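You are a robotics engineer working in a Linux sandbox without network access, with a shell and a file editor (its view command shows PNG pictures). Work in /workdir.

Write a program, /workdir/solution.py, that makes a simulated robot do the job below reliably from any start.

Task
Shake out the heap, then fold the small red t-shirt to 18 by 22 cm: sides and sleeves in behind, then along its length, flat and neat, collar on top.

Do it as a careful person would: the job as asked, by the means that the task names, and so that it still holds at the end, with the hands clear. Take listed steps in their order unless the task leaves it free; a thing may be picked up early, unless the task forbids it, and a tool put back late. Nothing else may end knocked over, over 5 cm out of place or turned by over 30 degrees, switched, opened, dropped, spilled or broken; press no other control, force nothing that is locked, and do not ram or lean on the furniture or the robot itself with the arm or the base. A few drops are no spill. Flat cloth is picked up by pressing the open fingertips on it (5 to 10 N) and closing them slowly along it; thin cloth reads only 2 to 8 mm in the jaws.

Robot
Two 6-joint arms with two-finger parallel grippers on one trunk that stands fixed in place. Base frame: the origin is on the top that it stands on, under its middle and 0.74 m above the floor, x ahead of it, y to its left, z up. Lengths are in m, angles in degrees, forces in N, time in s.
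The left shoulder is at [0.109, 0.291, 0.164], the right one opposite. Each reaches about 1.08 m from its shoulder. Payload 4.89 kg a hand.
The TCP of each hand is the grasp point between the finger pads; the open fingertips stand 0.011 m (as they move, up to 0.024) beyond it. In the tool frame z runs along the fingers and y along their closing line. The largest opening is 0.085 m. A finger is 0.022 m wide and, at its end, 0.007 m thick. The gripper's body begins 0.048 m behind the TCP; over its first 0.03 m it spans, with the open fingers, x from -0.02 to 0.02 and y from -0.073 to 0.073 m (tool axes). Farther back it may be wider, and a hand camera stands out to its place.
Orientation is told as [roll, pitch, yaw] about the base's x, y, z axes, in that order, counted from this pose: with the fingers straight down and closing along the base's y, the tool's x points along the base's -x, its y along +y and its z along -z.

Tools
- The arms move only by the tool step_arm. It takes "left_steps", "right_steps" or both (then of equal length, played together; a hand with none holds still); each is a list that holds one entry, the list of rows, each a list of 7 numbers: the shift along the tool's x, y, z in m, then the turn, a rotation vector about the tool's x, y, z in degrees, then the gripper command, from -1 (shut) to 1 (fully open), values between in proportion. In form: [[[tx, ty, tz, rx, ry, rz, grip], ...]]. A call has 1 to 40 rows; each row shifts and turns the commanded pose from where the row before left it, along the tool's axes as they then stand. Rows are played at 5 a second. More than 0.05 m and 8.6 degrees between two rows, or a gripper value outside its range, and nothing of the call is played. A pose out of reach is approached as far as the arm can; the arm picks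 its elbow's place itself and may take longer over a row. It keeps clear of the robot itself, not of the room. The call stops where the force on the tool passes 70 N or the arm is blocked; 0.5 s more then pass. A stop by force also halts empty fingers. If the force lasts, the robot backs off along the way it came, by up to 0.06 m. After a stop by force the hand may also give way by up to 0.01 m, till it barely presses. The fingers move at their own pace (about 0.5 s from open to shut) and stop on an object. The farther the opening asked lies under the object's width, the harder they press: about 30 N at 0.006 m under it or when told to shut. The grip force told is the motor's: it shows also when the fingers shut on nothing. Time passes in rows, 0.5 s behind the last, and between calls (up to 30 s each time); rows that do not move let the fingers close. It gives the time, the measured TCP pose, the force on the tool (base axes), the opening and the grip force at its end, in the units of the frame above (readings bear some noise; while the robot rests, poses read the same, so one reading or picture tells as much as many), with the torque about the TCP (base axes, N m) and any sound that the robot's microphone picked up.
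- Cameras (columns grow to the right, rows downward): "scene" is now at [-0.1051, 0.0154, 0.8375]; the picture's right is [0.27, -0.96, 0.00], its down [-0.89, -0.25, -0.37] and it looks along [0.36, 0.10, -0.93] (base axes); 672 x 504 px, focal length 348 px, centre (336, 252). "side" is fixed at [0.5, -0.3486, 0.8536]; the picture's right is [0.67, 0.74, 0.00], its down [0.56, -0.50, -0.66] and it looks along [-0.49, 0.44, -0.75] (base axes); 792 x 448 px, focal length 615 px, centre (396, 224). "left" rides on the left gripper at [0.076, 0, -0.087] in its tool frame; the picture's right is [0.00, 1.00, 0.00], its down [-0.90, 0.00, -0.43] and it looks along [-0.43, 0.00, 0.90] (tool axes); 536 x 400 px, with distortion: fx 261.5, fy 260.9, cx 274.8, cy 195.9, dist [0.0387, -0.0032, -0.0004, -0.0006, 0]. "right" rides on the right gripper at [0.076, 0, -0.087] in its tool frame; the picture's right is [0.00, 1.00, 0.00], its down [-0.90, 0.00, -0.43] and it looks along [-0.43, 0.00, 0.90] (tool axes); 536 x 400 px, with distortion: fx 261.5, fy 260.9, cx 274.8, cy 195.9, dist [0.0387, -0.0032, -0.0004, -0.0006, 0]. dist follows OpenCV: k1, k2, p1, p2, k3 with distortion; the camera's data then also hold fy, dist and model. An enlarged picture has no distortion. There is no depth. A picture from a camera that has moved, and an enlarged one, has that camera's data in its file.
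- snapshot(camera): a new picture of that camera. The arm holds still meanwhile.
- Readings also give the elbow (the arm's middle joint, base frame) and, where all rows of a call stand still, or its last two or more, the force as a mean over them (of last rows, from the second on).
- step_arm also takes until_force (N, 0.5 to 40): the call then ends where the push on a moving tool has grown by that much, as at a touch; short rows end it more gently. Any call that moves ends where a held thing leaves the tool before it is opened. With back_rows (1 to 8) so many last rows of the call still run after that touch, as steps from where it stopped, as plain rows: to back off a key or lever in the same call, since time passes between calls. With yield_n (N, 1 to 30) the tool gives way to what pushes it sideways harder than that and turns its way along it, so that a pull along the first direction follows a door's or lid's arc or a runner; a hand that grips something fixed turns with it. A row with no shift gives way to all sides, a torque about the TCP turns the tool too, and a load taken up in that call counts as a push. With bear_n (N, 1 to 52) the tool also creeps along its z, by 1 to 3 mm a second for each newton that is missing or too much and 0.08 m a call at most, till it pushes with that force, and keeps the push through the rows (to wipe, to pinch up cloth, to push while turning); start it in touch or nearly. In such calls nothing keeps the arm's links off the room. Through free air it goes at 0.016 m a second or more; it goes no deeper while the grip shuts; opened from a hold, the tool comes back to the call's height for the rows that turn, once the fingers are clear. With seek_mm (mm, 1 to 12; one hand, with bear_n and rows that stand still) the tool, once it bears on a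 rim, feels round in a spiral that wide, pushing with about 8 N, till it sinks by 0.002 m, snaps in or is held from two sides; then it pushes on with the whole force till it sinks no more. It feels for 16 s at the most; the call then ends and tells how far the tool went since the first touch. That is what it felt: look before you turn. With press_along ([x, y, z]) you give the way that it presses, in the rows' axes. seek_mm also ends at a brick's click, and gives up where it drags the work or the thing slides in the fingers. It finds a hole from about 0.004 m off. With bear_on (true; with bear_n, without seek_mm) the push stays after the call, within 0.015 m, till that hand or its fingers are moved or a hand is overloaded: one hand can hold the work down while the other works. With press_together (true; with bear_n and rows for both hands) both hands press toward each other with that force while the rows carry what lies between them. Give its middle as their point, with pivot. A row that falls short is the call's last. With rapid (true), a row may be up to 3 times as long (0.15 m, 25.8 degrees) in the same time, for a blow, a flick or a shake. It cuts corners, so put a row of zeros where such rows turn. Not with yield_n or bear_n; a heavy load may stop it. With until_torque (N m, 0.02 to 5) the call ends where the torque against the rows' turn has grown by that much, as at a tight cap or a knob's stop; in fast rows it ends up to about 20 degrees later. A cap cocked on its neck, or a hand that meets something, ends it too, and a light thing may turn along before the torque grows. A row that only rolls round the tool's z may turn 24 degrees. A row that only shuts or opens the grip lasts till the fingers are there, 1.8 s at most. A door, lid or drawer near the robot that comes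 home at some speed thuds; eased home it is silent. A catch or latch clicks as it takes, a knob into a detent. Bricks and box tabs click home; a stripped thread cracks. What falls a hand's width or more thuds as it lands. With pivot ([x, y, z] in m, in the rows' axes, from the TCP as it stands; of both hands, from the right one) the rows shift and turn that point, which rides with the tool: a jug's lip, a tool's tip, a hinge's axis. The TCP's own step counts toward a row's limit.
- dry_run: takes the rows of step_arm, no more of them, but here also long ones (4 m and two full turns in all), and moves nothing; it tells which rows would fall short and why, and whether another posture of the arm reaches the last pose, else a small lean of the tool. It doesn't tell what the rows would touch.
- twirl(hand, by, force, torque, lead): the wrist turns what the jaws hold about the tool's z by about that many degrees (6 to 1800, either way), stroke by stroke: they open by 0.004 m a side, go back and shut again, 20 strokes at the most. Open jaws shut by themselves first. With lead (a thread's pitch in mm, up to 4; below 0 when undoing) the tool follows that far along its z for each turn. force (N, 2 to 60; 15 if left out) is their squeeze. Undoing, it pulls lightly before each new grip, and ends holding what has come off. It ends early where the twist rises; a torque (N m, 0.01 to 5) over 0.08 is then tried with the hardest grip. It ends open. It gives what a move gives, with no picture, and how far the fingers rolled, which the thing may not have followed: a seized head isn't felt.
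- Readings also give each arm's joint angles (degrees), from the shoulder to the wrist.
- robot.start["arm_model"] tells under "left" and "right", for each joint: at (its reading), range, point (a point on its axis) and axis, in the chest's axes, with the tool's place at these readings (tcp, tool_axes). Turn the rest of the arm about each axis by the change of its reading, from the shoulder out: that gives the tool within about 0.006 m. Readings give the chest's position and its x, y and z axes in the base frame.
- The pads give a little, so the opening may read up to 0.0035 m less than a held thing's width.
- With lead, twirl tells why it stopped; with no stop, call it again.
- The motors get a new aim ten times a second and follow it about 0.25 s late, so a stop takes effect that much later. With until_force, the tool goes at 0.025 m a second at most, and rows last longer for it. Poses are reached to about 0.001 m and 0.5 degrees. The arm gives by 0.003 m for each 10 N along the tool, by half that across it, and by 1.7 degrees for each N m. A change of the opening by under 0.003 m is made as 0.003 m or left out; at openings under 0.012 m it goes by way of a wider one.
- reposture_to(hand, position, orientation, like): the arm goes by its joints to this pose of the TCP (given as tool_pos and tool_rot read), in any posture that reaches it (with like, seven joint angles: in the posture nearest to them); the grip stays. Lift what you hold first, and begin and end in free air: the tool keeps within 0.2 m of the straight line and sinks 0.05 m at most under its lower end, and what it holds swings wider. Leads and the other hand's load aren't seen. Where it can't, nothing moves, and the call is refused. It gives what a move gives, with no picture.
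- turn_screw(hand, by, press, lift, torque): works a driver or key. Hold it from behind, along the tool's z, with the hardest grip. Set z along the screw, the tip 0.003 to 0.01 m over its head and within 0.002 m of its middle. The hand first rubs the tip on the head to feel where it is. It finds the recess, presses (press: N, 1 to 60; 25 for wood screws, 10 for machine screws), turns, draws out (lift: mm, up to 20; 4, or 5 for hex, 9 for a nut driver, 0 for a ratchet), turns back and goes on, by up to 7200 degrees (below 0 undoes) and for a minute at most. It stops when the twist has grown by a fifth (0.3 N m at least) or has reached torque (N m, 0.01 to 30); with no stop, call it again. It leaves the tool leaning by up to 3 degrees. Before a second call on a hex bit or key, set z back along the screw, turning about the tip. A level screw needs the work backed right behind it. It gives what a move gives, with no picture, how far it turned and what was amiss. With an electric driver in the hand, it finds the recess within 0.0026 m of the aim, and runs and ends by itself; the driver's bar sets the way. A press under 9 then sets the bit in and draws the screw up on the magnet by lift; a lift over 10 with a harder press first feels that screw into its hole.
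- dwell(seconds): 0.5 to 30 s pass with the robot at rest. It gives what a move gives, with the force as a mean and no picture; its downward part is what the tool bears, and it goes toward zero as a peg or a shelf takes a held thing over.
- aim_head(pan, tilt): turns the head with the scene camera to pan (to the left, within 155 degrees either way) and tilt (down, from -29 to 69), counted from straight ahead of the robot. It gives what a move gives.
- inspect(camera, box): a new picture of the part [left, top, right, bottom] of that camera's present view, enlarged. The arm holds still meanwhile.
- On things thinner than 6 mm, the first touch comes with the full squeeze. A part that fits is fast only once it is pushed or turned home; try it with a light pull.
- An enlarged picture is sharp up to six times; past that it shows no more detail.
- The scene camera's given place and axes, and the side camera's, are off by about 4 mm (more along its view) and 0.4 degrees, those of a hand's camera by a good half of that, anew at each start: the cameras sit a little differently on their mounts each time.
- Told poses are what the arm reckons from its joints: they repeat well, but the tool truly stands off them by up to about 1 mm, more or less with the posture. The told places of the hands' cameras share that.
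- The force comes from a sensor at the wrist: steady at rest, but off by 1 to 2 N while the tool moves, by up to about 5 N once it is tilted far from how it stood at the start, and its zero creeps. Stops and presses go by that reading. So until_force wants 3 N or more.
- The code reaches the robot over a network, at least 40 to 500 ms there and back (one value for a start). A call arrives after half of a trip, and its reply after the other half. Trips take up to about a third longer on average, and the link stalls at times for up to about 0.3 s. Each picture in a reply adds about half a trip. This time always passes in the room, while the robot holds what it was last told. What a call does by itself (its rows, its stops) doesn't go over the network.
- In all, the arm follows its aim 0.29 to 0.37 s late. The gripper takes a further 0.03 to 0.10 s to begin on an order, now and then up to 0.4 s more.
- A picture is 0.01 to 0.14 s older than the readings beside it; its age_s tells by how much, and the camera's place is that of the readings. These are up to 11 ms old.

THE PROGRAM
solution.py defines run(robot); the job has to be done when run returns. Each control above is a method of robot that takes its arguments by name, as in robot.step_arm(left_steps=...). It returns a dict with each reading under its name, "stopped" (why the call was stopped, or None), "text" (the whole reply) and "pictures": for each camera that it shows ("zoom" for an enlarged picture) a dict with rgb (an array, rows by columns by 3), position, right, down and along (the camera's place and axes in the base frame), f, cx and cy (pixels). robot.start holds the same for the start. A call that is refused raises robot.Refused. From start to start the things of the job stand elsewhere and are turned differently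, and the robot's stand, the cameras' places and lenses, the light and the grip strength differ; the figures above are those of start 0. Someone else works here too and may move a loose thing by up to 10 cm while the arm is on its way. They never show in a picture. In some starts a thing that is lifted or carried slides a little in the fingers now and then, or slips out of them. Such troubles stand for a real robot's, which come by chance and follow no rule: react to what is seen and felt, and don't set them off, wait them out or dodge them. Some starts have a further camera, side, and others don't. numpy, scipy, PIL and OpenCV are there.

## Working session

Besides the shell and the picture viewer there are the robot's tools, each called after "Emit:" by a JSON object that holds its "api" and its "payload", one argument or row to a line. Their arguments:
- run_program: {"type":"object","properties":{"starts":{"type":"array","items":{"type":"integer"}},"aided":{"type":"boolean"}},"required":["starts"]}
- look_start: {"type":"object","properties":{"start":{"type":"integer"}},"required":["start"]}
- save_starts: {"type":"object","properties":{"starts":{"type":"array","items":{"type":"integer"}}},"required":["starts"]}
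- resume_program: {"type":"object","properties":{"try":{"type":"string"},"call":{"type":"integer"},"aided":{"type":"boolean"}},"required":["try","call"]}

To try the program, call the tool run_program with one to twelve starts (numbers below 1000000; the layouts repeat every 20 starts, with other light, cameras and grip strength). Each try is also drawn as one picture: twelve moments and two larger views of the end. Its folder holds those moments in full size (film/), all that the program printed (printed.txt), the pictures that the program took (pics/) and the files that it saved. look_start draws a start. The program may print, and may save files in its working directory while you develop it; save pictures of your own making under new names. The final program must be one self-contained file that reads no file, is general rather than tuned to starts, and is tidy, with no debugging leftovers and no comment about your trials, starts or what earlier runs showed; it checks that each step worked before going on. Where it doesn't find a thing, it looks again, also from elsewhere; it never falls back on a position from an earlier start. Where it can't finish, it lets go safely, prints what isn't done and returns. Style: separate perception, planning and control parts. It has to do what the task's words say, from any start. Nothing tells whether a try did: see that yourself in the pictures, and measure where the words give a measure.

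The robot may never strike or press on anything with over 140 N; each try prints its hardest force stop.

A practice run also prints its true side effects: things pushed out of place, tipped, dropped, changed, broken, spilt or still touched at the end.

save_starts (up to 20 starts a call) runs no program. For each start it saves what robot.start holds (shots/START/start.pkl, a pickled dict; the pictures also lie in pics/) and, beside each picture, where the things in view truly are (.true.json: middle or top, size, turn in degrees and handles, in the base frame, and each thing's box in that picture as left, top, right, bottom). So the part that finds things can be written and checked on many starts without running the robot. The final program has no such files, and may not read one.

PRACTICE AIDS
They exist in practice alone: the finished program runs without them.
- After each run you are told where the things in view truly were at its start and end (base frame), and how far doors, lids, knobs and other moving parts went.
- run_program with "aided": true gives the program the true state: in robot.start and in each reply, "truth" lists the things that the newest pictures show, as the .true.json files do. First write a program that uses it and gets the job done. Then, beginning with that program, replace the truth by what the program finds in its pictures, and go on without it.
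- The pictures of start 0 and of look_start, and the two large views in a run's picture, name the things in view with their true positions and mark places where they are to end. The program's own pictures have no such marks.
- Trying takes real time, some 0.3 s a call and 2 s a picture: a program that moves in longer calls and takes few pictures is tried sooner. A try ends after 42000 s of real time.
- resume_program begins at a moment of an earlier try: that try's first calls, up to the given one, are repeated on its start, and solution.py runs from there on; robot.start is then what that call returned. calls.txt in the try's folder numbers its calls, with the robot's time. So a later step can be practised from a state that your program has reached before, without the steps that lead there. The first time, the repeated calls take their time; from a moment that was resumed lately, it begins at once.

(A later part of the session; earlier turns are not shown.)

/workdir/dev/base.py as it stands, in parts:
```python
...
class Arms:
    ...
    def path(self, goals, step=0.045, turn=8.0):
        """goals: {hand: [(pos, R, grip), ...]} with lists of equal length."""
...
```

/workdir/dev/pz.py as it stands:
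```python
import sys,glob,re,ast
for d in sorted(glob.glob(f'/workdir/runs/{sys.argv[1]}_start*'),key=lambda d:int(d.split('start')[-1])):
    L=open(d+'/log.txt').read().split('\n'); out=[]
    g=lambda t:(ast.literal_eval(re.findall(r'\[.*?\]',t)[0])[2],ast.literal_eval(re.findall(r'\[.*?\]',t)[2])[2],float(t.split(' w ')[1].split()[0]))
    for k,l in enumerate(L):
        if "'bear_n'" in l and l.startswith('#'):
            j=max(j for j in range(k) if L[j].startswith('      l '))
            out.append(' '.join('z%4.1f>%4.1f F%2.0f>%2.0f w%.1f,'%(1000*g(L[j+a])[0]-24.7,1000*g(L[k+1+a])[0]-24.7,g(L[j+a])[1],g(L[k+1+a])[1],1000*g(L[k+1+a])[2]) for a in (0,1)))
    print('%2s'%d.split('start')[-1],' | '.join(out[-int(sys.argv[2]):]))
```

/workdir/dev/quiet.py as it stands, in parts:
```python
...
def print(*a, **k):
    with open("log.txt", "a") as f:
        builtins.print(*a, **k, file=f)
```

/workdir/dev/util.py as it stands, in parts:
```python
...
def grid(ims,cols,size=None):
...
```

```bash
cd /workdir; for d in runs/018_start*; do echo "== $d"; grep -h "^variant\|^Trying\|^Setback\|folded to\|CHECK\|^creased\|Not done\|TEXT" $d/log.txt | cut -c1-200; grep "^shirt" $d/log.txt | cut -c1-140; done; python3 dev/pz.py 018 1; python3 -c "
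from PIL import Image; print(Image.open('runs/018_start20/film.png').size)"; ls -la runs/018_start20; head -5 runs/018_start20/printed.txt
```

```text
== runs/018_start20
variant 20 (0.015, 0.036, 0.08, 0.016)
Trying again: a hand has pinched too little cloth
creased_share 0.0015 cpu 0.0
The shirt is folded to 16.7 by 22.6 cm
shirt     [0.148 0.014] [0.681 0.732] len 0.173 area 0.0315 [[0.044, 0.11], [0.044, 0.11]]
shirt hem    [0.248 0.02 ] [0.978 0.21 ] len 0.324 area 0.1037 [[0.32, 0.209], [0.216, -0.285]]
shirt hem open down smooth [ 0.319 -0.215] [-0.041  0.999] len 0.437 area 0.1474 [[0.329, 0.243], [0.319, -0.24]]
== runs/018_start21
variant 21 (0.014, 0.04, 0.08, 0.015)
creased_share 0.0001 cpu 0.0
The shirt is folded to 18.4 by 21.5 cm
shirt     [0.186 0.008] [0.751 0.66 ] len 0.150 area 0.0292 [[0.004, 0.08], [0.004, 0.08]]
shirt hem    [0.278 0.012] [0.998 0.061] len 0.298 area 0.0982 [[0.278, 0.242], [0.251, -0.226]]
shirt hem open  smooth [ 0.354 -0.194] [0.017 1.   ] len 0.436 area 0.1429 [[0.318, 0.23], [0.328, -0.243]]
shirt hem open down smooth [ 0.357 -0.194] [-0.053  0.999] len 0.440 area 0.1468 [[0.331, 0.232], [0.326, -0.243]]
== runs/018_start22
variant 22 (0.012, 0.04, 0.12, 0.02)
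Trying again: a hand has pinched too little cloth
creased_share 0.0 cpu 0.0
The shirt is folded to 18.1 by 21.4 cm
shirt     [0.188 0.014] [0.674 0.739] len 0.173 area 0.0314 [[0.044, 0.108], [0.044, 0.108]]
shirt hem    [0.275 0.019] [0.971 0.239] len 0.324 area 0.1010 [[0.321, 0.207], [0.214, -0.273]]
shirt hem open down smooth [ 0.345 -0.198] [-0.008  1.   ] len 0.437 area 0.1402 [[0.342, 0.225], [0.335, -0.223]]
shirt hem open down smooth [ 0.345 -0.198] [-0.007  1.   ] len 0.435 area 0.1443 [[0.325, 0.244], [0.321, -0.239]]
== runs/018_start23
variant 23 (0.014, 0.04, 0, 0.02)
Trying again: a hand has pinched too little cloth
Trying again: a hand has pinched too little cloth
creased_share 0.0 cpu 0.0
The shirt is folded to 18.2 by 22.9 cm
shirt     [0.175 0.004] [0.762 0.648] len 0.153 area 0.0297 [[0.005, 0.085], [0.005, 0.085]]
shirt hem    [0.255 0.012] [ 0.999 -0.039] len 0.289 area 0.0987 [[0.258, 0.26], [0.272, -0.199]]
shirt hem open  smooth [ 0.333 -0.206] [0.039 0.999] len 0.441 area 0.1470 [[0.329, 0.237], [0.329, -0.245]]
shirt hem open down smooth [ 0.337 -0.196] [-0.055  0.999] len 0.444 area 0.1458 [[0.33, 0.235], [0.313, -0.213]]
shirt hem open down smooth [ 0.345 -0.191] [-0.067  0.998] len 0.437 area 0.1475 [[0.314, 0.245], [0.298, -0.233]]
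== runs/018_start24
variant 24 (0.014, 0.04, 0, 0.02)
creased_share 0.0011 cpu 0.0
The shirt is folded to 18.6 by 22.3 cm
shirt     [0.195 0.006] [0.676 0.737] len 0.174 area 0.0312 [[0.045, 0.11], [0.045, 0.11]]
shirt hem    [0.276 0.013] [0.976 0.217] len 0.325 area 0.1032 [[0.321, 0.212], [0.227, -0.273]]
shirt hem open down smooth [ 0.366 -0.205] [-0.021  1.   ] len 0.434 area 0.1443 [[0.329, 0.238], [0.325, -0.238]]
== runs/018_start25
variant 25 (0.012, 0.04, 0.12, 0.02)
creased_share 0.0001 cpu 0.0
The shirt is folded to 18.0 by 22.2 cm
shirt     [0.19  0.005] [0.763 0.647] len 0.151 area 0.0288 [[0.004, 0.084], [0.004, 0.084]]
shirt hem    [0.282 0.014] [0.999 0.049] len 0.301 area 0.0973 [[0.276, 0.239], [0.265, -0.219]]
shirt hem open  smooth [ 0.369 -0.2  ] [0.024 1.   ] len 0.431 area 0.1425 [[0.315, 0.231], [0.328, -0.242]]
shirt hem open down smooth [ 0.367 -0.2  ] [-0.046  0.999] len 0.438 area 0.1430 [[0.335, 0.232], [0.296, -0.231]]
== runs/018_start26
variant 26 (0.01, 0.036, 0.14, 0.02)
Trying again: a hand has pinched too little cloth
creased_share 0.0042 cpu 0.0
The shirt is folded to 17.7 by 23.3 cm
shirt     [0.133 0.01 ] [0.752 0.659] len 0.149 area 0.0286 [[0.007, 0.085], [0.007, 0.085]]
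shirt hem    [0.223 0.018] [0.994 0.111] len 0.306 area 0.0966 [[0.283, 0.227], [0.235, -0.239]]
shirt hem open  smooth [ 0.301 -0.206] [-0.045  0.999] len 0.430 area 0.1425 [[0.316, 0.233], [0.324, -0.242]]
shirt hem open down smooth [ 0.296 -0.191] [-0.03  1.  ] len 0.438 area 0.1428 [[0.327, 0.237], [0.309, -0.225]]
shirt hem open down smooth [ 0.301 -0.187] [-0.044  0.999] len 0.432 area 0.1438 [[0.324, 0.24], [0.312, -0.226]]
== runs/018_start27
variant 27 (0.015, 0.036, 0.08, 0.016)
Trying again: the cloth has slipped
creased_share 0.002 cpu 0.0
The shirt is folded to 17.4 by 21.9 cm
shirt     [0.192 0.016] [0.703 0.712] len 0.177 area 0.0323 [[0.04, 0.111], [0.04, 0.111]]
shirt hem    [0.274 0.034] [0.991 0.134] len 0.326 area 0.1042 [[0.321, 0.191], [0.236, -0.288]]
shirt hem open down smooth [ 0.357 -0.199] [0.008 1.   ] len 0.441 area 0.1484 [[0.337, 0.237], [0.337, -0.249]]
== runs/018_start28
variant 28 (0.014, 0.04, 0.08, 0.015)
creased_share 0.0016 cpu 0.0
The shirt is folded to 17.3 by 22.6 cm
shirt     [0.14  0.011] [0.684 0.73 ] len 0.170 area 0.0303 [[0.044, 0.108], [0.044, 0.108]]
shirt hem    [0.216 0.016] [0.966 0.26 ] len 0.329 area 0.0999 [[0.325, 0.194], [0.202, -0.278]]
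shirt hem open down smooth [ 0.286 -0.205] [-0.063  0.998] len 0.411 area 0.1326 [[0.294, 0.187], [0.307, -0.238]]
shirt hem open down  [ 0.275 -0.193] [-0.063  0.998] len 0.404 area 0.1342 [[0.295, 0.199], [0.302, -0.25]]
shirt hem open down smooth [ 0.284 -0.209] [-0.049  0.999] len 0.429 area 0.1366 [[0.347, 0.19], [0.311, -0.203]]
shirt hem open down smooth [ 0.291 -0.204] [-0.128  0.992] len 0.421 area 0.1354 [[0.346, 0.197], [0.282, -0.217]]
== runs/018_start29
variant 29 (0.012, 0.04, 0.12, 0.02)
creased_share 0.0 cpu 0.0
The shirt is folded to 17.6 by 21.6 cm
shirt     [0.18  0.007] [0.76 0.65] len 0.150 area 0.0290 [[0.006, 0.086], [0.006, 0.086]]
shirt hem    [0.272 0.012] [1.    0.018] len 0.300 area 0.0965 [[0.264, 0.239], [0.256, -0.214]]
shirt hem open  smooth [ 0.343 -0.198] [0.041 0.999] len 0.435 area 0.1446 [[0.32, 0.237], [0.33, -0.233]]
shirt hem open down smooth [ 0.339 -0.196] [-0.035  0.999] len 0.438 area 0.1441 [[0.331, 0.229], [0.326, -0.212]]
shirt hem open down smooth [ 0.339 -0.195] [-0.012  1.   ] len 0.432 area 0.1460 [[0.316, 0.246], [0.301, -0.231]]
== runs/018_start30
variant 30 (0.014, 0.04, 0, 0.02)
creased_share 0.0 cpu 0.0
The shirt is folded to 19.0 by 21.9 cm
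shirt     [0.243 0.009] [0.707 0.707] len 0.180 area 0.0324 [[0.037, 0.11], [0.037, 0.11]]
shirt hem    [0.276 0.042] [1.    0.021] len 0.301 area 0.1022 [[0.267, 0.229], [0.264, -0.255]]
shirt hem open down smooth [ 0.365 -0.201] [0. 1.] len 0.442 area 0.1443 [[0.347, 0.226], [0.319, -0.214]]
shirt hem open down smooth [ 0.369 -0.199] [0.004 1.   ] len 0.438 area 0.1473 [[0.33, 0.249], [0.313, -0.237]]
== runs/018_start31
variant 31 (0.01, 0.036, 0.14, 0.02)
creased_share 0.0 cpu 0.0
The shirt is folded to 18.2 by 22.6 cm
shirt     [0.187 0.002] [0.702 0.712] len 0.151 area 0.0290 [[0.011, 0.083], [0.011, 0.083]]
shirt hem    [0.276 0.012] [1.    0.009] len 0.292 area 0.0991 [[0.272, 0.259], [0.263, -0.217]]
shirt hem open  smooth [ 0.356 -0.203] [0.044 0.999] len 0.439 area 0.1432 [[0.331, 0.222], [0.327, -0.243]]
shirt hem open down smooth [ 0.369 -0.192] [-0.055  0.998] len 0.443 area 0.1461 [[0.331, 0.243], [0.352, -0.209]]
shirt hem open down smooth [ 0.37  -0.194] [-0.017  1.   ] len 0.433 area 0.1466 [[0.324, 0.254], [0.349, -0.218]]
20 z 2.5> 3.0 F 0> 6 w7.6, z 1.6> 2.7 F 0> 7 w5.2,
21 z 0.7> 2.9 F 1> 6 w7.1, z 1.3> 3.6 F 2> 6 w4.1,
22 z 1.0> 2.7 F 1> 6 w4.8, z 1.4> 2.7 F 1> 6 w2.9,
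23 z 2.3> 3.2 F 2> 6 w2.3, z 2.7> 3.8 F 3> 5 w2.0,
24 z 1.9> 3.5 F 2> 6 w3.0, z 2.3> 3.7 F 2> 6 w3.3,
25 z 1.0> 2.8 F 1> 7 w3.2, z 1.8> 2.6 F-0> 5 w4.0,
26 z 3.3> 4.5 F 0> 6 w2.0, z 5.9> 2.2 F 0> 8 w2.3,
27 z 0.8> 2.7 F 3> 7 w8.4, z 1.5> 1.9 F 1> 6 w8.4,
28 z 1.8> 3.7 F 2> 6 w8.4, z 1.7> 3.1 F 2> 6 w2.4,
29 z 1.3> 2.1 F 1> 6 w3.3, z 1.5> 3.2 F 1> 7 w3.3,
30 z 2.3> 3.4 F 2> 6 w2.8, z 3.1> 3.8 F 3> 5 w2.4,
31 z 1.7> 2.5 F 2> 6 w2.1, z 2.1> 2.5 F 1> 7 w8.3,
(1280, 1000)
total 1368
drwxr-xr-x   2 agent agent    4096 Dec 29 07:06 .
drwxr-xr-x 110 agent agent    4096 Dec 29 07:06 ..
-rw-r--r--   1 agent agent    1772 Jan  1  1970 calls.txt
-rw-r--r--   1 agent agent 1296814 Jan  1  1970 film.png
-rw-r--r--   1 agent agent   22348 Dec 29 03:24 log.txt
-rw-r--r--   1 agent agent       0 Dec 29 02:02 printed.txt
-rw-r--r--   1 agent agent   64141 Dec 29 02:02 solution.py
```

View /workdir/runs/018_start27/film.png

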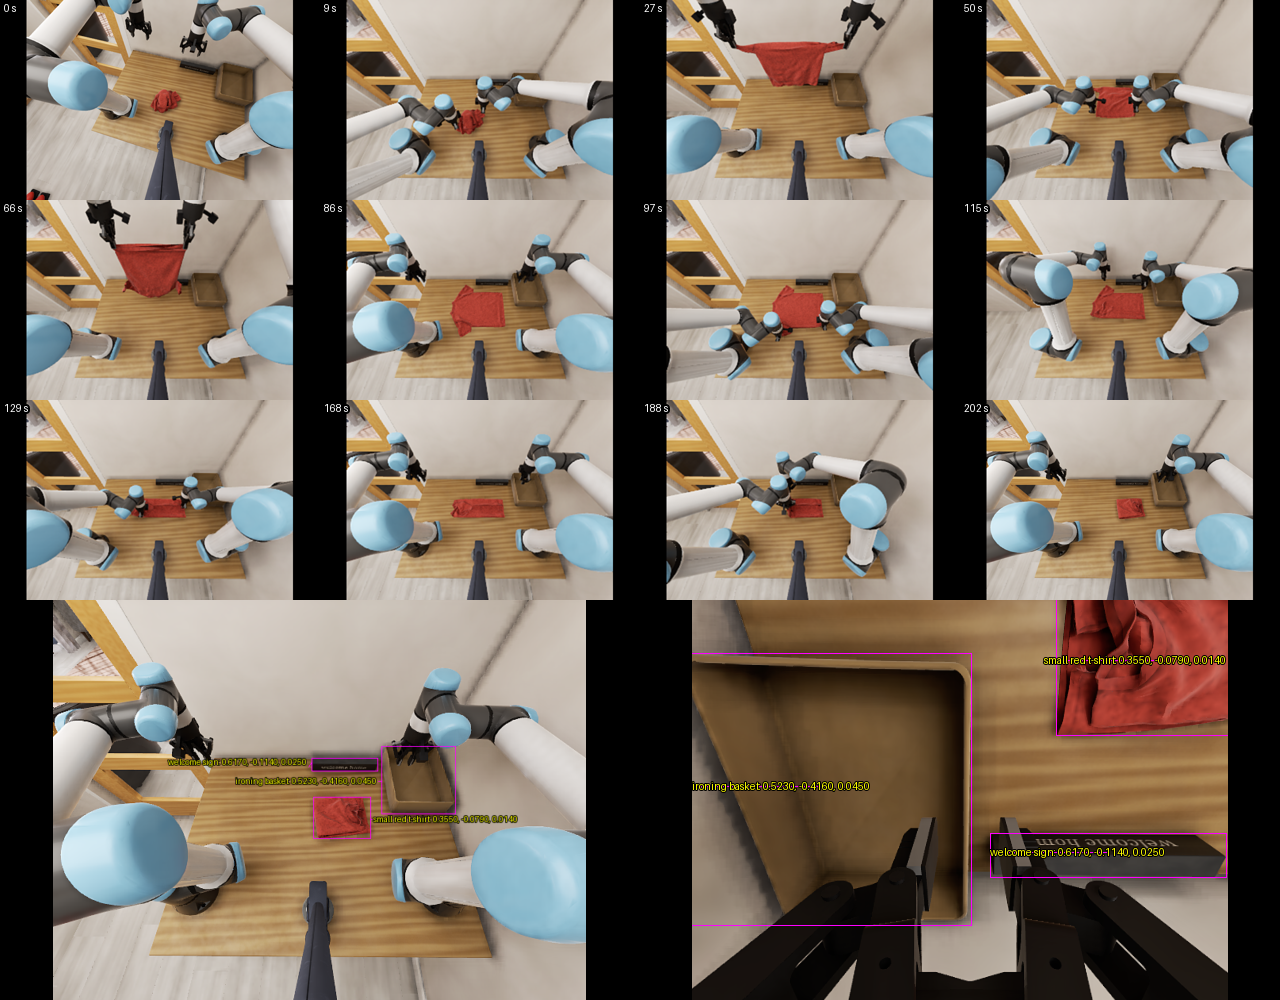

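```bash
cd /workdir; for s in 20 22 23 26 27; do echo "=== $s"; grep -n "^Trying" -B22 runs/018_start$s/log.txt | grep -v snapshot | grep -A2 "^[0-9]*.\(plan_pinch\|cloth_shift\|#.*bear_n\|Trying\)" | grep -v "^--" | cut -c1-170; done; python3 dev/pz.py 018 3; python3 - <<'E'
import cv2,glob,numpy as np,sys
sys.path.insert(0,'dev'); import util
ims=[]
for d in sorted(glob.glob('runs/018_start*')):
    f=cv2.imread(d+'/film.png'); a=f[770:870,280:400]
    a=cv2.resize(a,None,fx=3.5,fy=3.5,interpolation=cv2.INTER_CUBIC); cv2.putText(a,d[-2:],(5,25),0,0.8,(255,255,255),2); ims.append(a)
cv2.imwrite('dev/v.jpg',util.grid(ims,4))
E
```

```text
=== 20
182-plan_pinch ([[0.2404, 0.195], [0.3768, 0.1895]], [[-5.0, 2.0, 2.0], [-5.0, 12.0, 2.0]], 'end', [[0.255, -0.154, 0.016], [0.391, -0.137, 0.016]], [[0.258, -0.214], [0.
183-#59 step_arm 16 {} real 14 clock 133.0 
184-      l [0.2397, 0.1953, 0.1151] [-1.2, 0.4, 2.3] F [0.0, 0.0, 0.4] w 0.036 0.1
188-cloth_shift ([-0.01, -0.003], 0.956) cpu 0.0
189-#62 step_arm 3 {} real 7 clock 135.1 
190-      l [0.2313, 0.1943, 0.0495] [-4.3, 1.8, 2.2] F [0.0, -0.4, 0.8] w 0.036 0.0
195-#64 step_arm 6 {'bear_n': 6} real 229 clock 141.8 
196-      l [0.232, 0.193, 0.0273] [-4.6, 1.8, 2.3] F [-0.5, -0.2, 6.2] w 0.002 24.0
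197-      r [0.372, 0.1887, 0.0278] [-4.6, 11.7, 2.3] F [0.3, -2.2, 5.9] w 0.0 23.2
203:Trying again: a hand has pinched too little cloth
=== 22
196-plan_pinch ([[0.2794, 0.2111], [0.4154, 0.2065]], [[-7.0, -1.0, 0.0], [-7.0, 9.0, 0.0]], 'end', [[0.28, -0.137, 0.02], [0.416, -0.131, 0.02]], [[0.281, -0.197], [0.41
197-#67 step_arm 16 {} real 14 clock 155.3 
198-      l [0.2782, 0.2125, 0.1143] [-3.3, -1.2, 0.2] F [0.4, 0.3, 0.3] w 0.04 0.0
202-cloth_shift ([0.002, -0.001], 0.971) cpu 0.0
203-#70 step_arm 3 {} real 4 clock 156.9 
204-      l [0.281, 0.2135, 0.05] [-6.8, -0.6, 0.3] F [0.2, 0.5, 0.0] w 0.04 0.0
209-#72 step_arm 6 {'bear_n': 6} real 520 clock 171.0 
210-      l [0.282, 0.2121, 0.0272] [-7.0, -0.5, 0.1] F [0.5, -0.2, 6.2] w 0.0029 30.9
211-      r [0.4216, 0.2093, 0.0281] [-7.0, 8.9, -0.1] F [-1.0, -2.0, 7.0] w 0.0008 2.0
217:Trying again: a hand has pinched too little cloth
=== 23
256-plan_pinch ([[0.2662, 0.2235], [0.4028, 0.2108]], [[0.0, -2.0, 2.0], [0.0, 7.0, 2.0]], 'end', [[0.28, -0.133, 0.02], [0.415, -0.109, 0.02]], [[0.283, -0.193], [0.418,
257-#83 step_arm 17 {} real 15 clock 205.7 
258-      l [0.2654, 0.2217, 0.1149] [3.7, -2.6, 2.5] F [-0.4, 0.1, 1.1] w 0.0408 0.0
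262-cloth_shift ([0.008, 0.001], 0.959) cpu 0.0
263-#86 step_arm 3 {} real 6 clock 208.2 
264-      l [0.274, 0.2244, 0.0503] [0.1, -1.8, 2.3] F [-0.3, 0.2, 0.2] w 0.0408 0.0
269-#88 step_arm 6 {'bear_n': 6} real 162 clock 213.6 
270-      l [0.2744, 0.2235, 0.0281] [-0.1, -2.0, 2.3] F [-0.7, -1.3, 5.6] w 0.002 31.6
271-      r [0.4136, 0.2124, 0.0283] [0.0, 7.0, 2.5] F [-0.9, 1.0, 6.1] w 0.0 25.0
277:Trying again: a hand has pinched too little cloth
290-  DBG last row 2 of 26 R slack roll -0.067 [[0.404, 0.215, 0.0], [0.267, 0.224, 0.0]] [[0.0, 41.0, 4.0], [0.0, -28.0, -148.0]]
291-plan_pinch ([[0.2674, 0.2243], [0.4039, 0.215]], [[0.0, -2.0, 2.0], [0.0, 8.0, 2.0]], 'end', [[0.281, -0.108, 0.02], [0.416, -0.088, 0.02]], [[0.283, -0.168], [0.419,
292-#94 step_arm 16 {} real 20 clock 227.4 
293-      l [0.2663, 0.2224, 0.1145] [3.4, -2.7, 2.4] F [-0.5, 0.3, 0.8] w 0.04 0.1
297-cloth_shift ([0.008, 0.001], 0.974) cpu 0.0
298-#97 step_arm 3 {} real 5 clock 229.9 
299-      l [0.2748, 0.2254, 0.0508] [-0.1, -2.1, 2.5] F [0.0, 0.2, 0.7] w 0.04 0.0
304-#99 step_arm 6 {'bear_n': 6} real 237 clock 239.7 
305-      l [0.2758, 0.225, 0.0279] [-0.2, -1.9, 2.5] F [-0.8, -1.5, 6.3] w 0.002 14.7
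306-      r [0.4152, 0.2162, 0.0284] [0.2, 7.3, 2.6] F [-1.7, -0.9, 6.9] w 0.0 5.5
312:Trying again: a hand has pinched too little cloth
=== 26
273-plan_pinch ([[0.3628, 0.2115], [0.2266, 0.2261]], [[-8.0, 24.0, 1.0], [-8.0, 6.0, 1.0]], 'end', [[0.368, -0.108, 0.02], [0.233, -0.128, 0.02]], [[0.369, -0.168], [0.2
274-#82 step_arm 18 {} real 17 clock 210.4 
275-      l [0.3717, 0.2142, 0.1133] [-6.4, 20.8, 0.6] F [0.8, 0.5, -0.2] w 0.0359 0.0
279-cloth_shift ([0.001, -0.002], 0.97) cpu 0.0
280-#85 step_arm 3 {} real 5 clock 212.4 
281-      l [0.374, 0.2136, 0.0473] [-8.0, 24.3, 0.5] F [1.0, 0.4, -0.3] w 0.0359 0.0
286-#87 step_arm 6 {'bear_n': 6} real 371 clock 226.4 
287-      l [0.3742, 0.2124, 0.0285] [-8.1, 24.5, 0.5] F [0.0, 0.1, 6.4] w 0.0 1.4
288-      r [0.2297, 0.2269, 0.0261] [-8.0, 5.4, 1.3] F [-0.5, 0.2, 6.5] w 0.002 25.0
294:Trying again: a hand has pinched too little cloth
=== 27
213:Trying again: the cloth has slipped
20 z 1.7> 2.5 F 3> 6 w3.2, z 1.2> 1.4 F 0> 5 w2.4, | z 1.8> 2.6 F 1> 6 w2.0, z 1.7> 3.1 F 1> 6 w0.0, | z 2.5> 3.0 F 0> 6 w7.6, z 1.6> 2.7 F 0> 7 w5.2,
21 z 1.0> 1.7 F 3> 6 w2.7, z 1.6> 2.3 F 1> 6 w2.4, | z 0.9> 1.7 F 2> 5 w2.4, z 0.9> 1.5 F 1> 4 w2.4, | z 0.7> 2.9 F 1> 6 w7.1, z 1.3> 3.6 F 2> 6 w4.1,
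22 z 1.8> 2.3 F 2> 5 w3.2, z 1.0> 1.6 F 2> 5 w2.4, | z 2.7> 2.5 F-0> 6 w2.9, z 1.9> 3.4 F 1> 7 w0.8, | z 1.0> 2.7 F 1> 6 w4.8, z 1.4> 2.7 F 1> 6 w2.9,
23 z 2.6> 3.4 F 2> 6 w2.0, z 2.5> 3.6 F 3> 6 w0.0, | z 2.2> 3.2 F 2> 6 w2.0, z 2.8> 3.7 F 3> 7 w0.0, | z 2.3> 3.2 F 2> 6 w2.3, z 2.7> 3.8 F 3> 5 w2.0,
24 z 1.0> 1.9 F 2> 6 w7.0, z 0.7> 1.4 F 2> 6 w2.2, | z 1.8> 2.8 F 2> 7 w7.8, z 0.7> 1.5 F 2> 6 w3.7, | z 1.9> 3.5 F 2> 6 w3.0, z 2.3> 3.7 F 2> 6 w3.3,
25 z 2.3> 2.7 F 2> 6 w2.7, z 0.8> 1.9 F 2> 5 w2.4, | z 2.9> 3.4 F 2> 6 w3.2, z 1.5> 1.5 F-0> 5 w7.6, | z 1.0> 2.8 F 1> 7 w3.2, z 1.8> 2.6 F-0> 5 w4.0,
26 z 1.0> 1.8 F 2> 6 w2.7, z 0.7> 1.8 F 3> 6 w2.3, | z 3.2> 3.8 F 0> 6 w0.0, z 6.2> 1.4 F-0> 6 w2.0, | z 3.3> 4.5 F 0> 6 w2.0, z 5.9> 2.2 F 0> 8 w2.3,
27 z 1.2> 1.6 F 1> 5 w2.5, z 0.7> 1.5 F 2> 5 w2.8, | z 1.1> 2.7 F 2> 6 w2.8, z 1.1> 2.8 F 2> 7 w8.1, | z 0.8> 2.7 F 3> 7 w8.4, z 1.5> 1.9 F 1> 6 w8.4,
28 z 3.8> 1.8 F-0> 7 w3.6, z 2.4> 3.3 F 3> 8 w2.4, | z 2.3> 3.4 F 3> 4 w3.6, z 1.1> 2.1 F 4> 7 w2.7, | z 1.8> 3.7 F 2> 6 w8.4, z 1.7> 3.1 F 2> 6 w2.4,
29 z 1.4> 2.4 F 3> 7 w2.7, z 1.7> 2.6 F 2> 8 w2.4, | z 2.1> 2.9 F 2> 6 w2.7, z 0.8> 1.8 F 3> 5 w3.3, | z 1.3> 2.1 F 1> 6 w3.3, z 1.5> 3.2 F 1> 7 w3.3,
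30 z 1.1> 1.4 F 1> 6 w3.2, z 0.8> 1.7 F 3> 5 w3.2, | z 1.1> 1.7 F 2> 7 w2.4, z 0.8> 1.8 F 3> 5 w2.8, | z 2.3> 3.4 F 2> 6 w2.8, z 3.1> 3.8 F 3> 5 w2.4,
31 z 0.9> 1.6 F 2> 6 w3.6, z 0.8> 1.7 F 1> 5 w2.3, | z 2.8> 3.4 F 3> 6 w5.7, z 1.6> 1.5 F-0> 8 w3.1, | z 1.7> 2.5 F 2> 6 w2.1, z 2.1> 2.5 F 1> 7 w8.3,
```

View /workdir/dev/v.jpg

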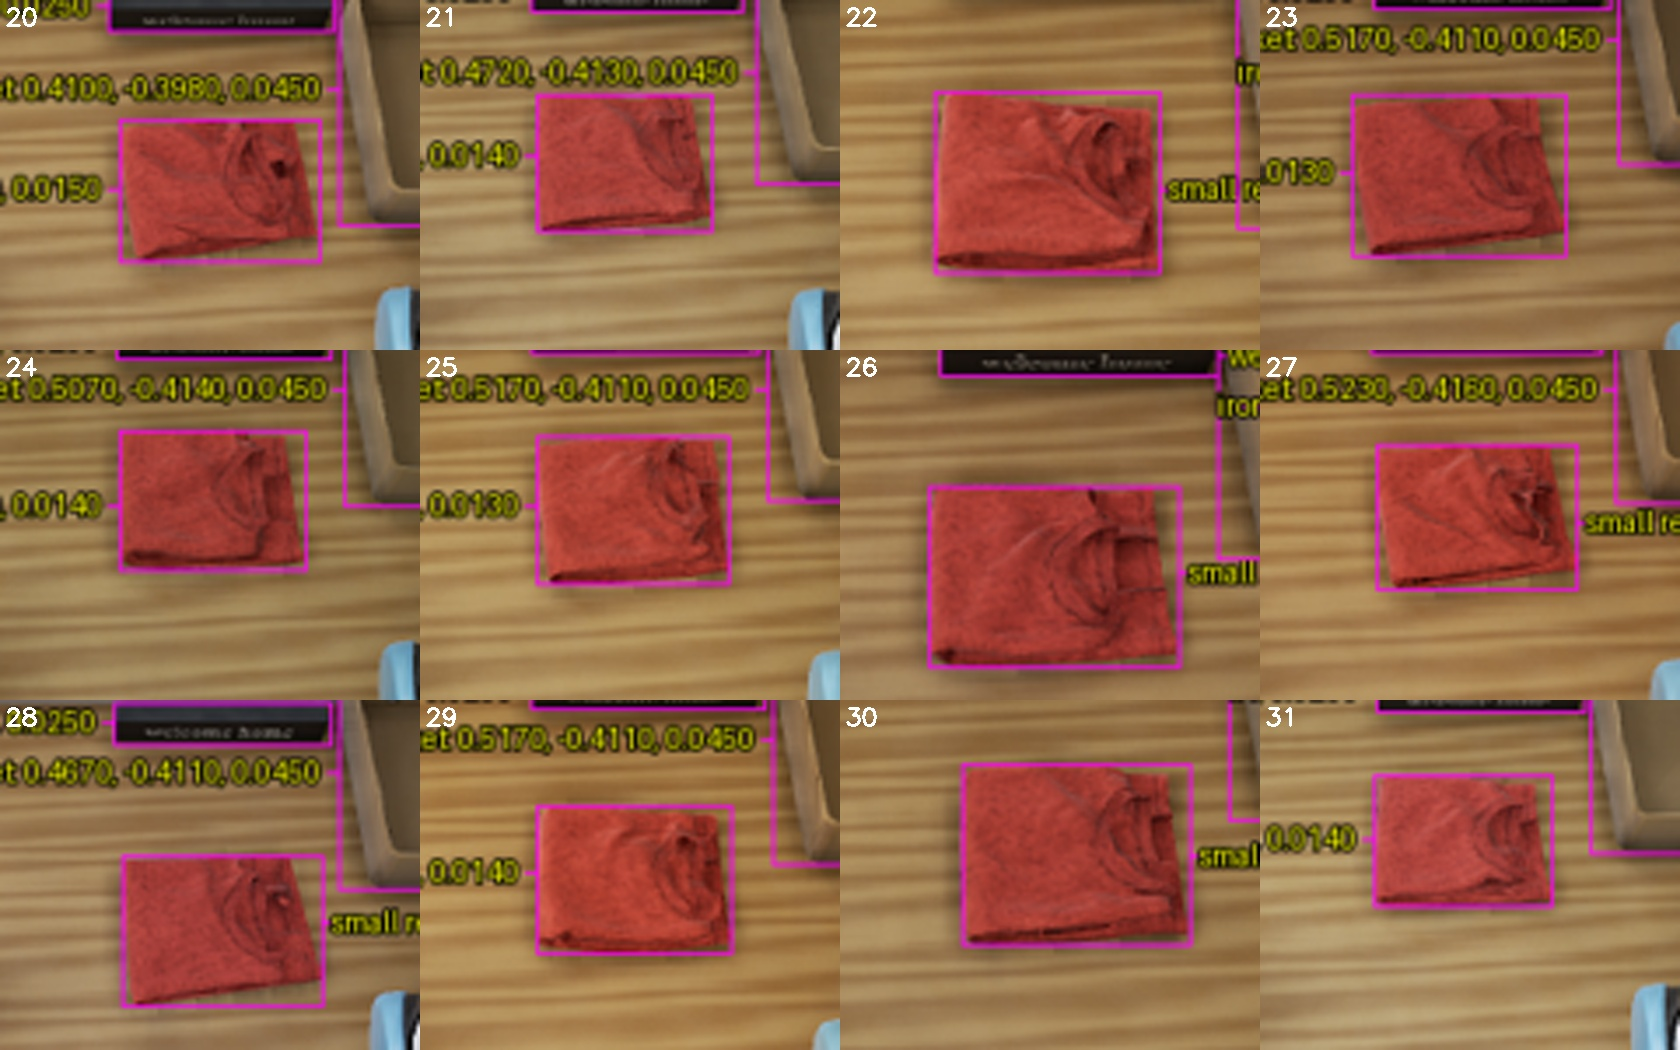

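```bash
cd /workdir; tail -52 runs/018_start23/calls.txt | head -14; sed -n 236,258p runs/018_start23/log.txt | grep -v DBG | cut -c1-250; grep -n "Trying" -B24 runs/018_start27/log.txt | grep -v "DBG\|snapshot" | cut -c1-200; cat dev/mock1.py | head -30; cat dev/quiet.py; cat dev/util.py
```

```text
76 188.2 s step_arm
77 190.0 s step_arm
78 192.4 s step_arm
79 194.0 s step_arm
80 195.9 s step_arm
81 199.7 s step_arm
82 200.0 s inspect
83 205.7 s step_arm
84 206.0 s snapshot
85 206.5 s snapshot
86 208.2 s step_arm
87 210.4 s step_arm
88 213.6 s step_arm
89 213.9 s snapshot
      r [0.4094, -0.1717, 0.0365] [0.1, 0.0, -87.0] F [0.1, 0.5, 0.7] w 0.0032 25.0
#79 step_arm 2 {} real 33 clock 194.0 
      l [0.3311, 0.1099, 0.0424] [-0.1, -0.2, -87.0] F [0.1, 0.1, 0.9] w 0.0156 0.1
      r [0.4096, -0.1718, 0.0365] [0.1, 0.0, -87.0] F [-0.1, 0.4, 1.2] w 0.0164 0.1
#80 step_arm 5 {} real 51 clock 195.9 
      l [0.3028, 0.108, 0.0424] [0.0, -0.2, -87.0] F [0.0, 0.4, -0.2] w 0.0227 0.0
      r [0.3821, -0.1737, 0.0356] [0.2, 0.0, -87.0] F [-0.2, 0.7, 0.2] w 0.0231 0.0
#81 step_arm 14 {} real 48 clock 199.7 
      l [0.4491, 0.4106, 0.2448] [0.1, 0.0, -87.0] F [-0.4, 0.2, 0.9] w 0.0227 0.0
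      r [0.4495, -0.3011, 0.2455] [0.1, 0.0, -87.1] F [-0.8, 0.1, 1.4] w 0.0231 0.0
#82 inspect  {'camera': 'scene', 'box': [202, 203, 440, 381]} real 3 clock None 
look_for misfit 0.0012 moved [-0.002 -0.007] turn -0.7 edges [84, 87, 86, 87, 86] [95, 96, 94, 96, 95] along [-0.005 -0.003  0.428  0.437]
plan_pinch ([[0.2662, 0.2235], [0.4028, 0.2108]], [[0.0, -2.0, 2.0], [0.0, 7.0, 2.0]], 'end', [[0.28, -0.133, 0.02], [0.415, -0.109, 0.02]], [[0.283, -0.193], [0.418, -0.169]], 'lean', np.float64(10.0)) cpu 0.9
#83 step_arm 17 {} real 15 clock 205.7 
      l [0.2654, 0.2217, 0.1149] [3.7, -2.6, 2.5] F [-0.4, 0.1, 1.1] w 0.0408 0.0
189-      r [0.4305, 0.2033, 0.0258] [4.5, -2.3, 178.9] F [-0.1, -0.2, 2.2] w 0.0361 0.1
190-#65 step_arm 6 {'bear_n': 6} real 374 clock 155.6 
191-      l [0.2934, 0.2118, 0.0274] [-4.8, -2.6, -0.8] F [-1.5, -0.1, 6.1] w 0.0028 29.6
192-      r [0.4313, 0.2036, 0.0275] [4.7, -2.5, 178.9] F [-1.0, 0.8, 6.7] w 0.0081 3.2
195-#68 step_arm 6 {} real 132 clock 157.4 stopped in row 3 (right hand): the held thing left the tool; the commanded pose is now the measured one
196-      l [0.2901, 0.1535, 0.0972] [-5.2, -2.5, -0.7] F [-0.5, -0.7, -0.2] w 0.0028 29.5
197-      r [0.429, 0.1448, 0.0937] [2.5, -2.0, 179.0] F [0.3, -0.3, -0.1] w 0.0 23.0
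198-#69 step_arm 4 {} real 114 clock 158.9 
199-      l [0.2922, 0.2127, 0.0315] [-4.1, -2.3, -0.9] F [0.0, -0.5, 0.2] w 0.0028 30.0
200-      r [0.4306, 0.203, 0.0306] [4.7, -2.6, 179.3] F [0.3, -0.6, 0.3] w 0.0 23.3
203-#72 step_arm 2 {} real 113 clock 160.8 
204-      l [0.2919, 0.2124, 0.0317] [-4.1, -2.3, -0.8] F [-0.2, -0.2, 0.6] w 0.0157 0.1
205-      r [0.4305, 0.2031, 0.0304] [4.6, -2.5, 179.3] F [0.2, -0.4, 0.3] w 0.016 0.1
208-#75 step_arm 5 {} real 101 clock 163.1 
209-      l [0.2927, 0.2176, 0.0314] [-4.1, -2.3, -0.8] F [-0.2, -0.6, 0.6] w 0.03 0.0
210-      r [0.4304, 0.2079, 0.0302] [4.6, -2.5, 179.3] F [-0.5, -0.4, 0.0] w 0.03 0.1
213:Trying again: the cloth has slipped
import sys, pickle, json, copy, runpy, numpy as np, cv2
from scipy.spatial.transform import Rotation as Rot
sys.path.insert(0,'/workdir/dev')
import kin, util
RD=np.diag([-1.,1,-1]); H=('left','right')
half=[(0.154,0),(0.15,0.28),(0.165,0.255),(0.215,0.31),(0.135,0.388),(0.055,0.43),(0.03,0.418),(0,0.416)]
poly=np.array(half+[(-a,b) for a,b in half[::-1]])
G=np.stack(np.meshgrid(np.arange(-.23,.23,.002),np.arange(0,.44,.002)),-1).reshape(-1,2)
G=G[[cv2.pointPolygonTest(poly.astype(np.float32),(float(a),float(b)),False)>=0 for a,b in G]]
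KEY=np.array([(0.15,0),(-0.15,0),(0.225,0.32),(-0.225,0.32),(0,0.41)])
G=np.vstack([KEY,G])
import os; FACE=int(os.environ.get('FACE',0))
class Mock:
    class Refused(Exception): pass
    def __init__(s,i,noise=0):
        s.start=pickle.load(open(f'/workdir/shots/{i}/start.pkl','rb'))
        s.start['truth']=json.load(open(f'/workdir/shots/{i}/pics/000_scene.true.json'))['things']
        s.st={k:v for k,v in s.start.items() if k not in('pictures','arm_model')}
        s.P={h:(np.array(s.st[h+'_tool_pos']),Rot.from_euler('xyz',s.st[h+'_tool_rot'],degrees=True).as_matrix()@RD) for h in H}
        s.pts=None; s.face=FACE; s.lays=0; s.held=None; s.high=False; s.rng=np.random.default_rng(i); s.noise=noise
        s.scene=s.start['pictures']['scene']; s.st['stopped']=None
    def tips(s): return np.array([s.P[h][0]+0.0247*s.P[h][1][:,2] for h in H])
    def reply(s):
        r=copy.deepcopy(s.st); r['pictures']={}; return r
    def aim_head(s,pan,tilt): return s.reply()
    def dwell(s,seconds): s.st['clock']+=seconds; return s.reply()
    def cloth(s):
        if s.held is not None and s.high:
            t=s.tips(); u=(t[0]-t[1])/np.linalg.norm(t[0]-t[1]); m=t.mean(0)
            d=np.abs(G[:,1]-0.29) if s.lays==0 else G[:,1]

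import builtins
def print(*a, **k):
    with open("log.txt", "a") as f:
        builtins.print(*a, **k, file=f)
import json, cv2, numpy as np
def load(path):
    c=json.load(open(path+'.json'))
    c={k:(np.array(v) if isinstance(v,list) else v) for k,v in c.items()}
    c['rgb']=cv2.imread(path+'.png')[:,:,::-1].copy()
    return c
def project(cam,P):
    d=np.asarray(P,float)-cam['position']; z=d@cam['along']
    x=(d@cam['right'])/z; y=(d@cam['down'])/z
    if 'dist' in cam:
        k1,k2,p1,p2,k3=cam['dist']; r2=x*x+y*y; s=1+k1*r2+k2*r2*r2+k3*r2**3
        x,y=x*s+2*p1*x*y+p2*(r2+2*x*x), y*s+p1*(r2+2*y*y)+2*p2*x*y
    return np.stack([cam['cx']+cam['f']*x,cam['cy']+cam.get('fy',cam['f'])*y],-1)
def top(cam,x0,x1,y0,y1,res=0.001,z=0):
    xs=np.arange(x1,x0,-res); ys=np.arange(y1,y0,-res)
    X,Y=np.meshgrid(xs,ys,indexing='ij')
    uv=project(cam,np.stack([X,Y,np.full_like(X,z)],-1)).astype(np.float32)
    return cv2.remap(cam['rgb'][:,:,::-1].copy(),uv[...,0],uv[...,1],cv2.INTER_LINEAR)
def grid(ims,cols,size=None):
    size=size or (ims[0].shape[1],ims[0].shape[0])
    out=[]
    for i in ims:
        s=min(size[0]/i.shape[1],size[1]/i.shape[0])
        j=cv2.resize(i,None,fx=s,fy=s,interpolation=cv2.INTER_AREA)
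        k=np.zeros((size[1],size[0],3),np.uint8); k[:j.shape[0],:j.shape[1]]=j[:size[1],:size[0]]
        out.append(k)
    while len(out)%cols: out.append(np.zeros_like(out[0]))
    return np.vstack([np.hstack(out[i:i+cols]) for i in range(0,len(out),cols)])
```

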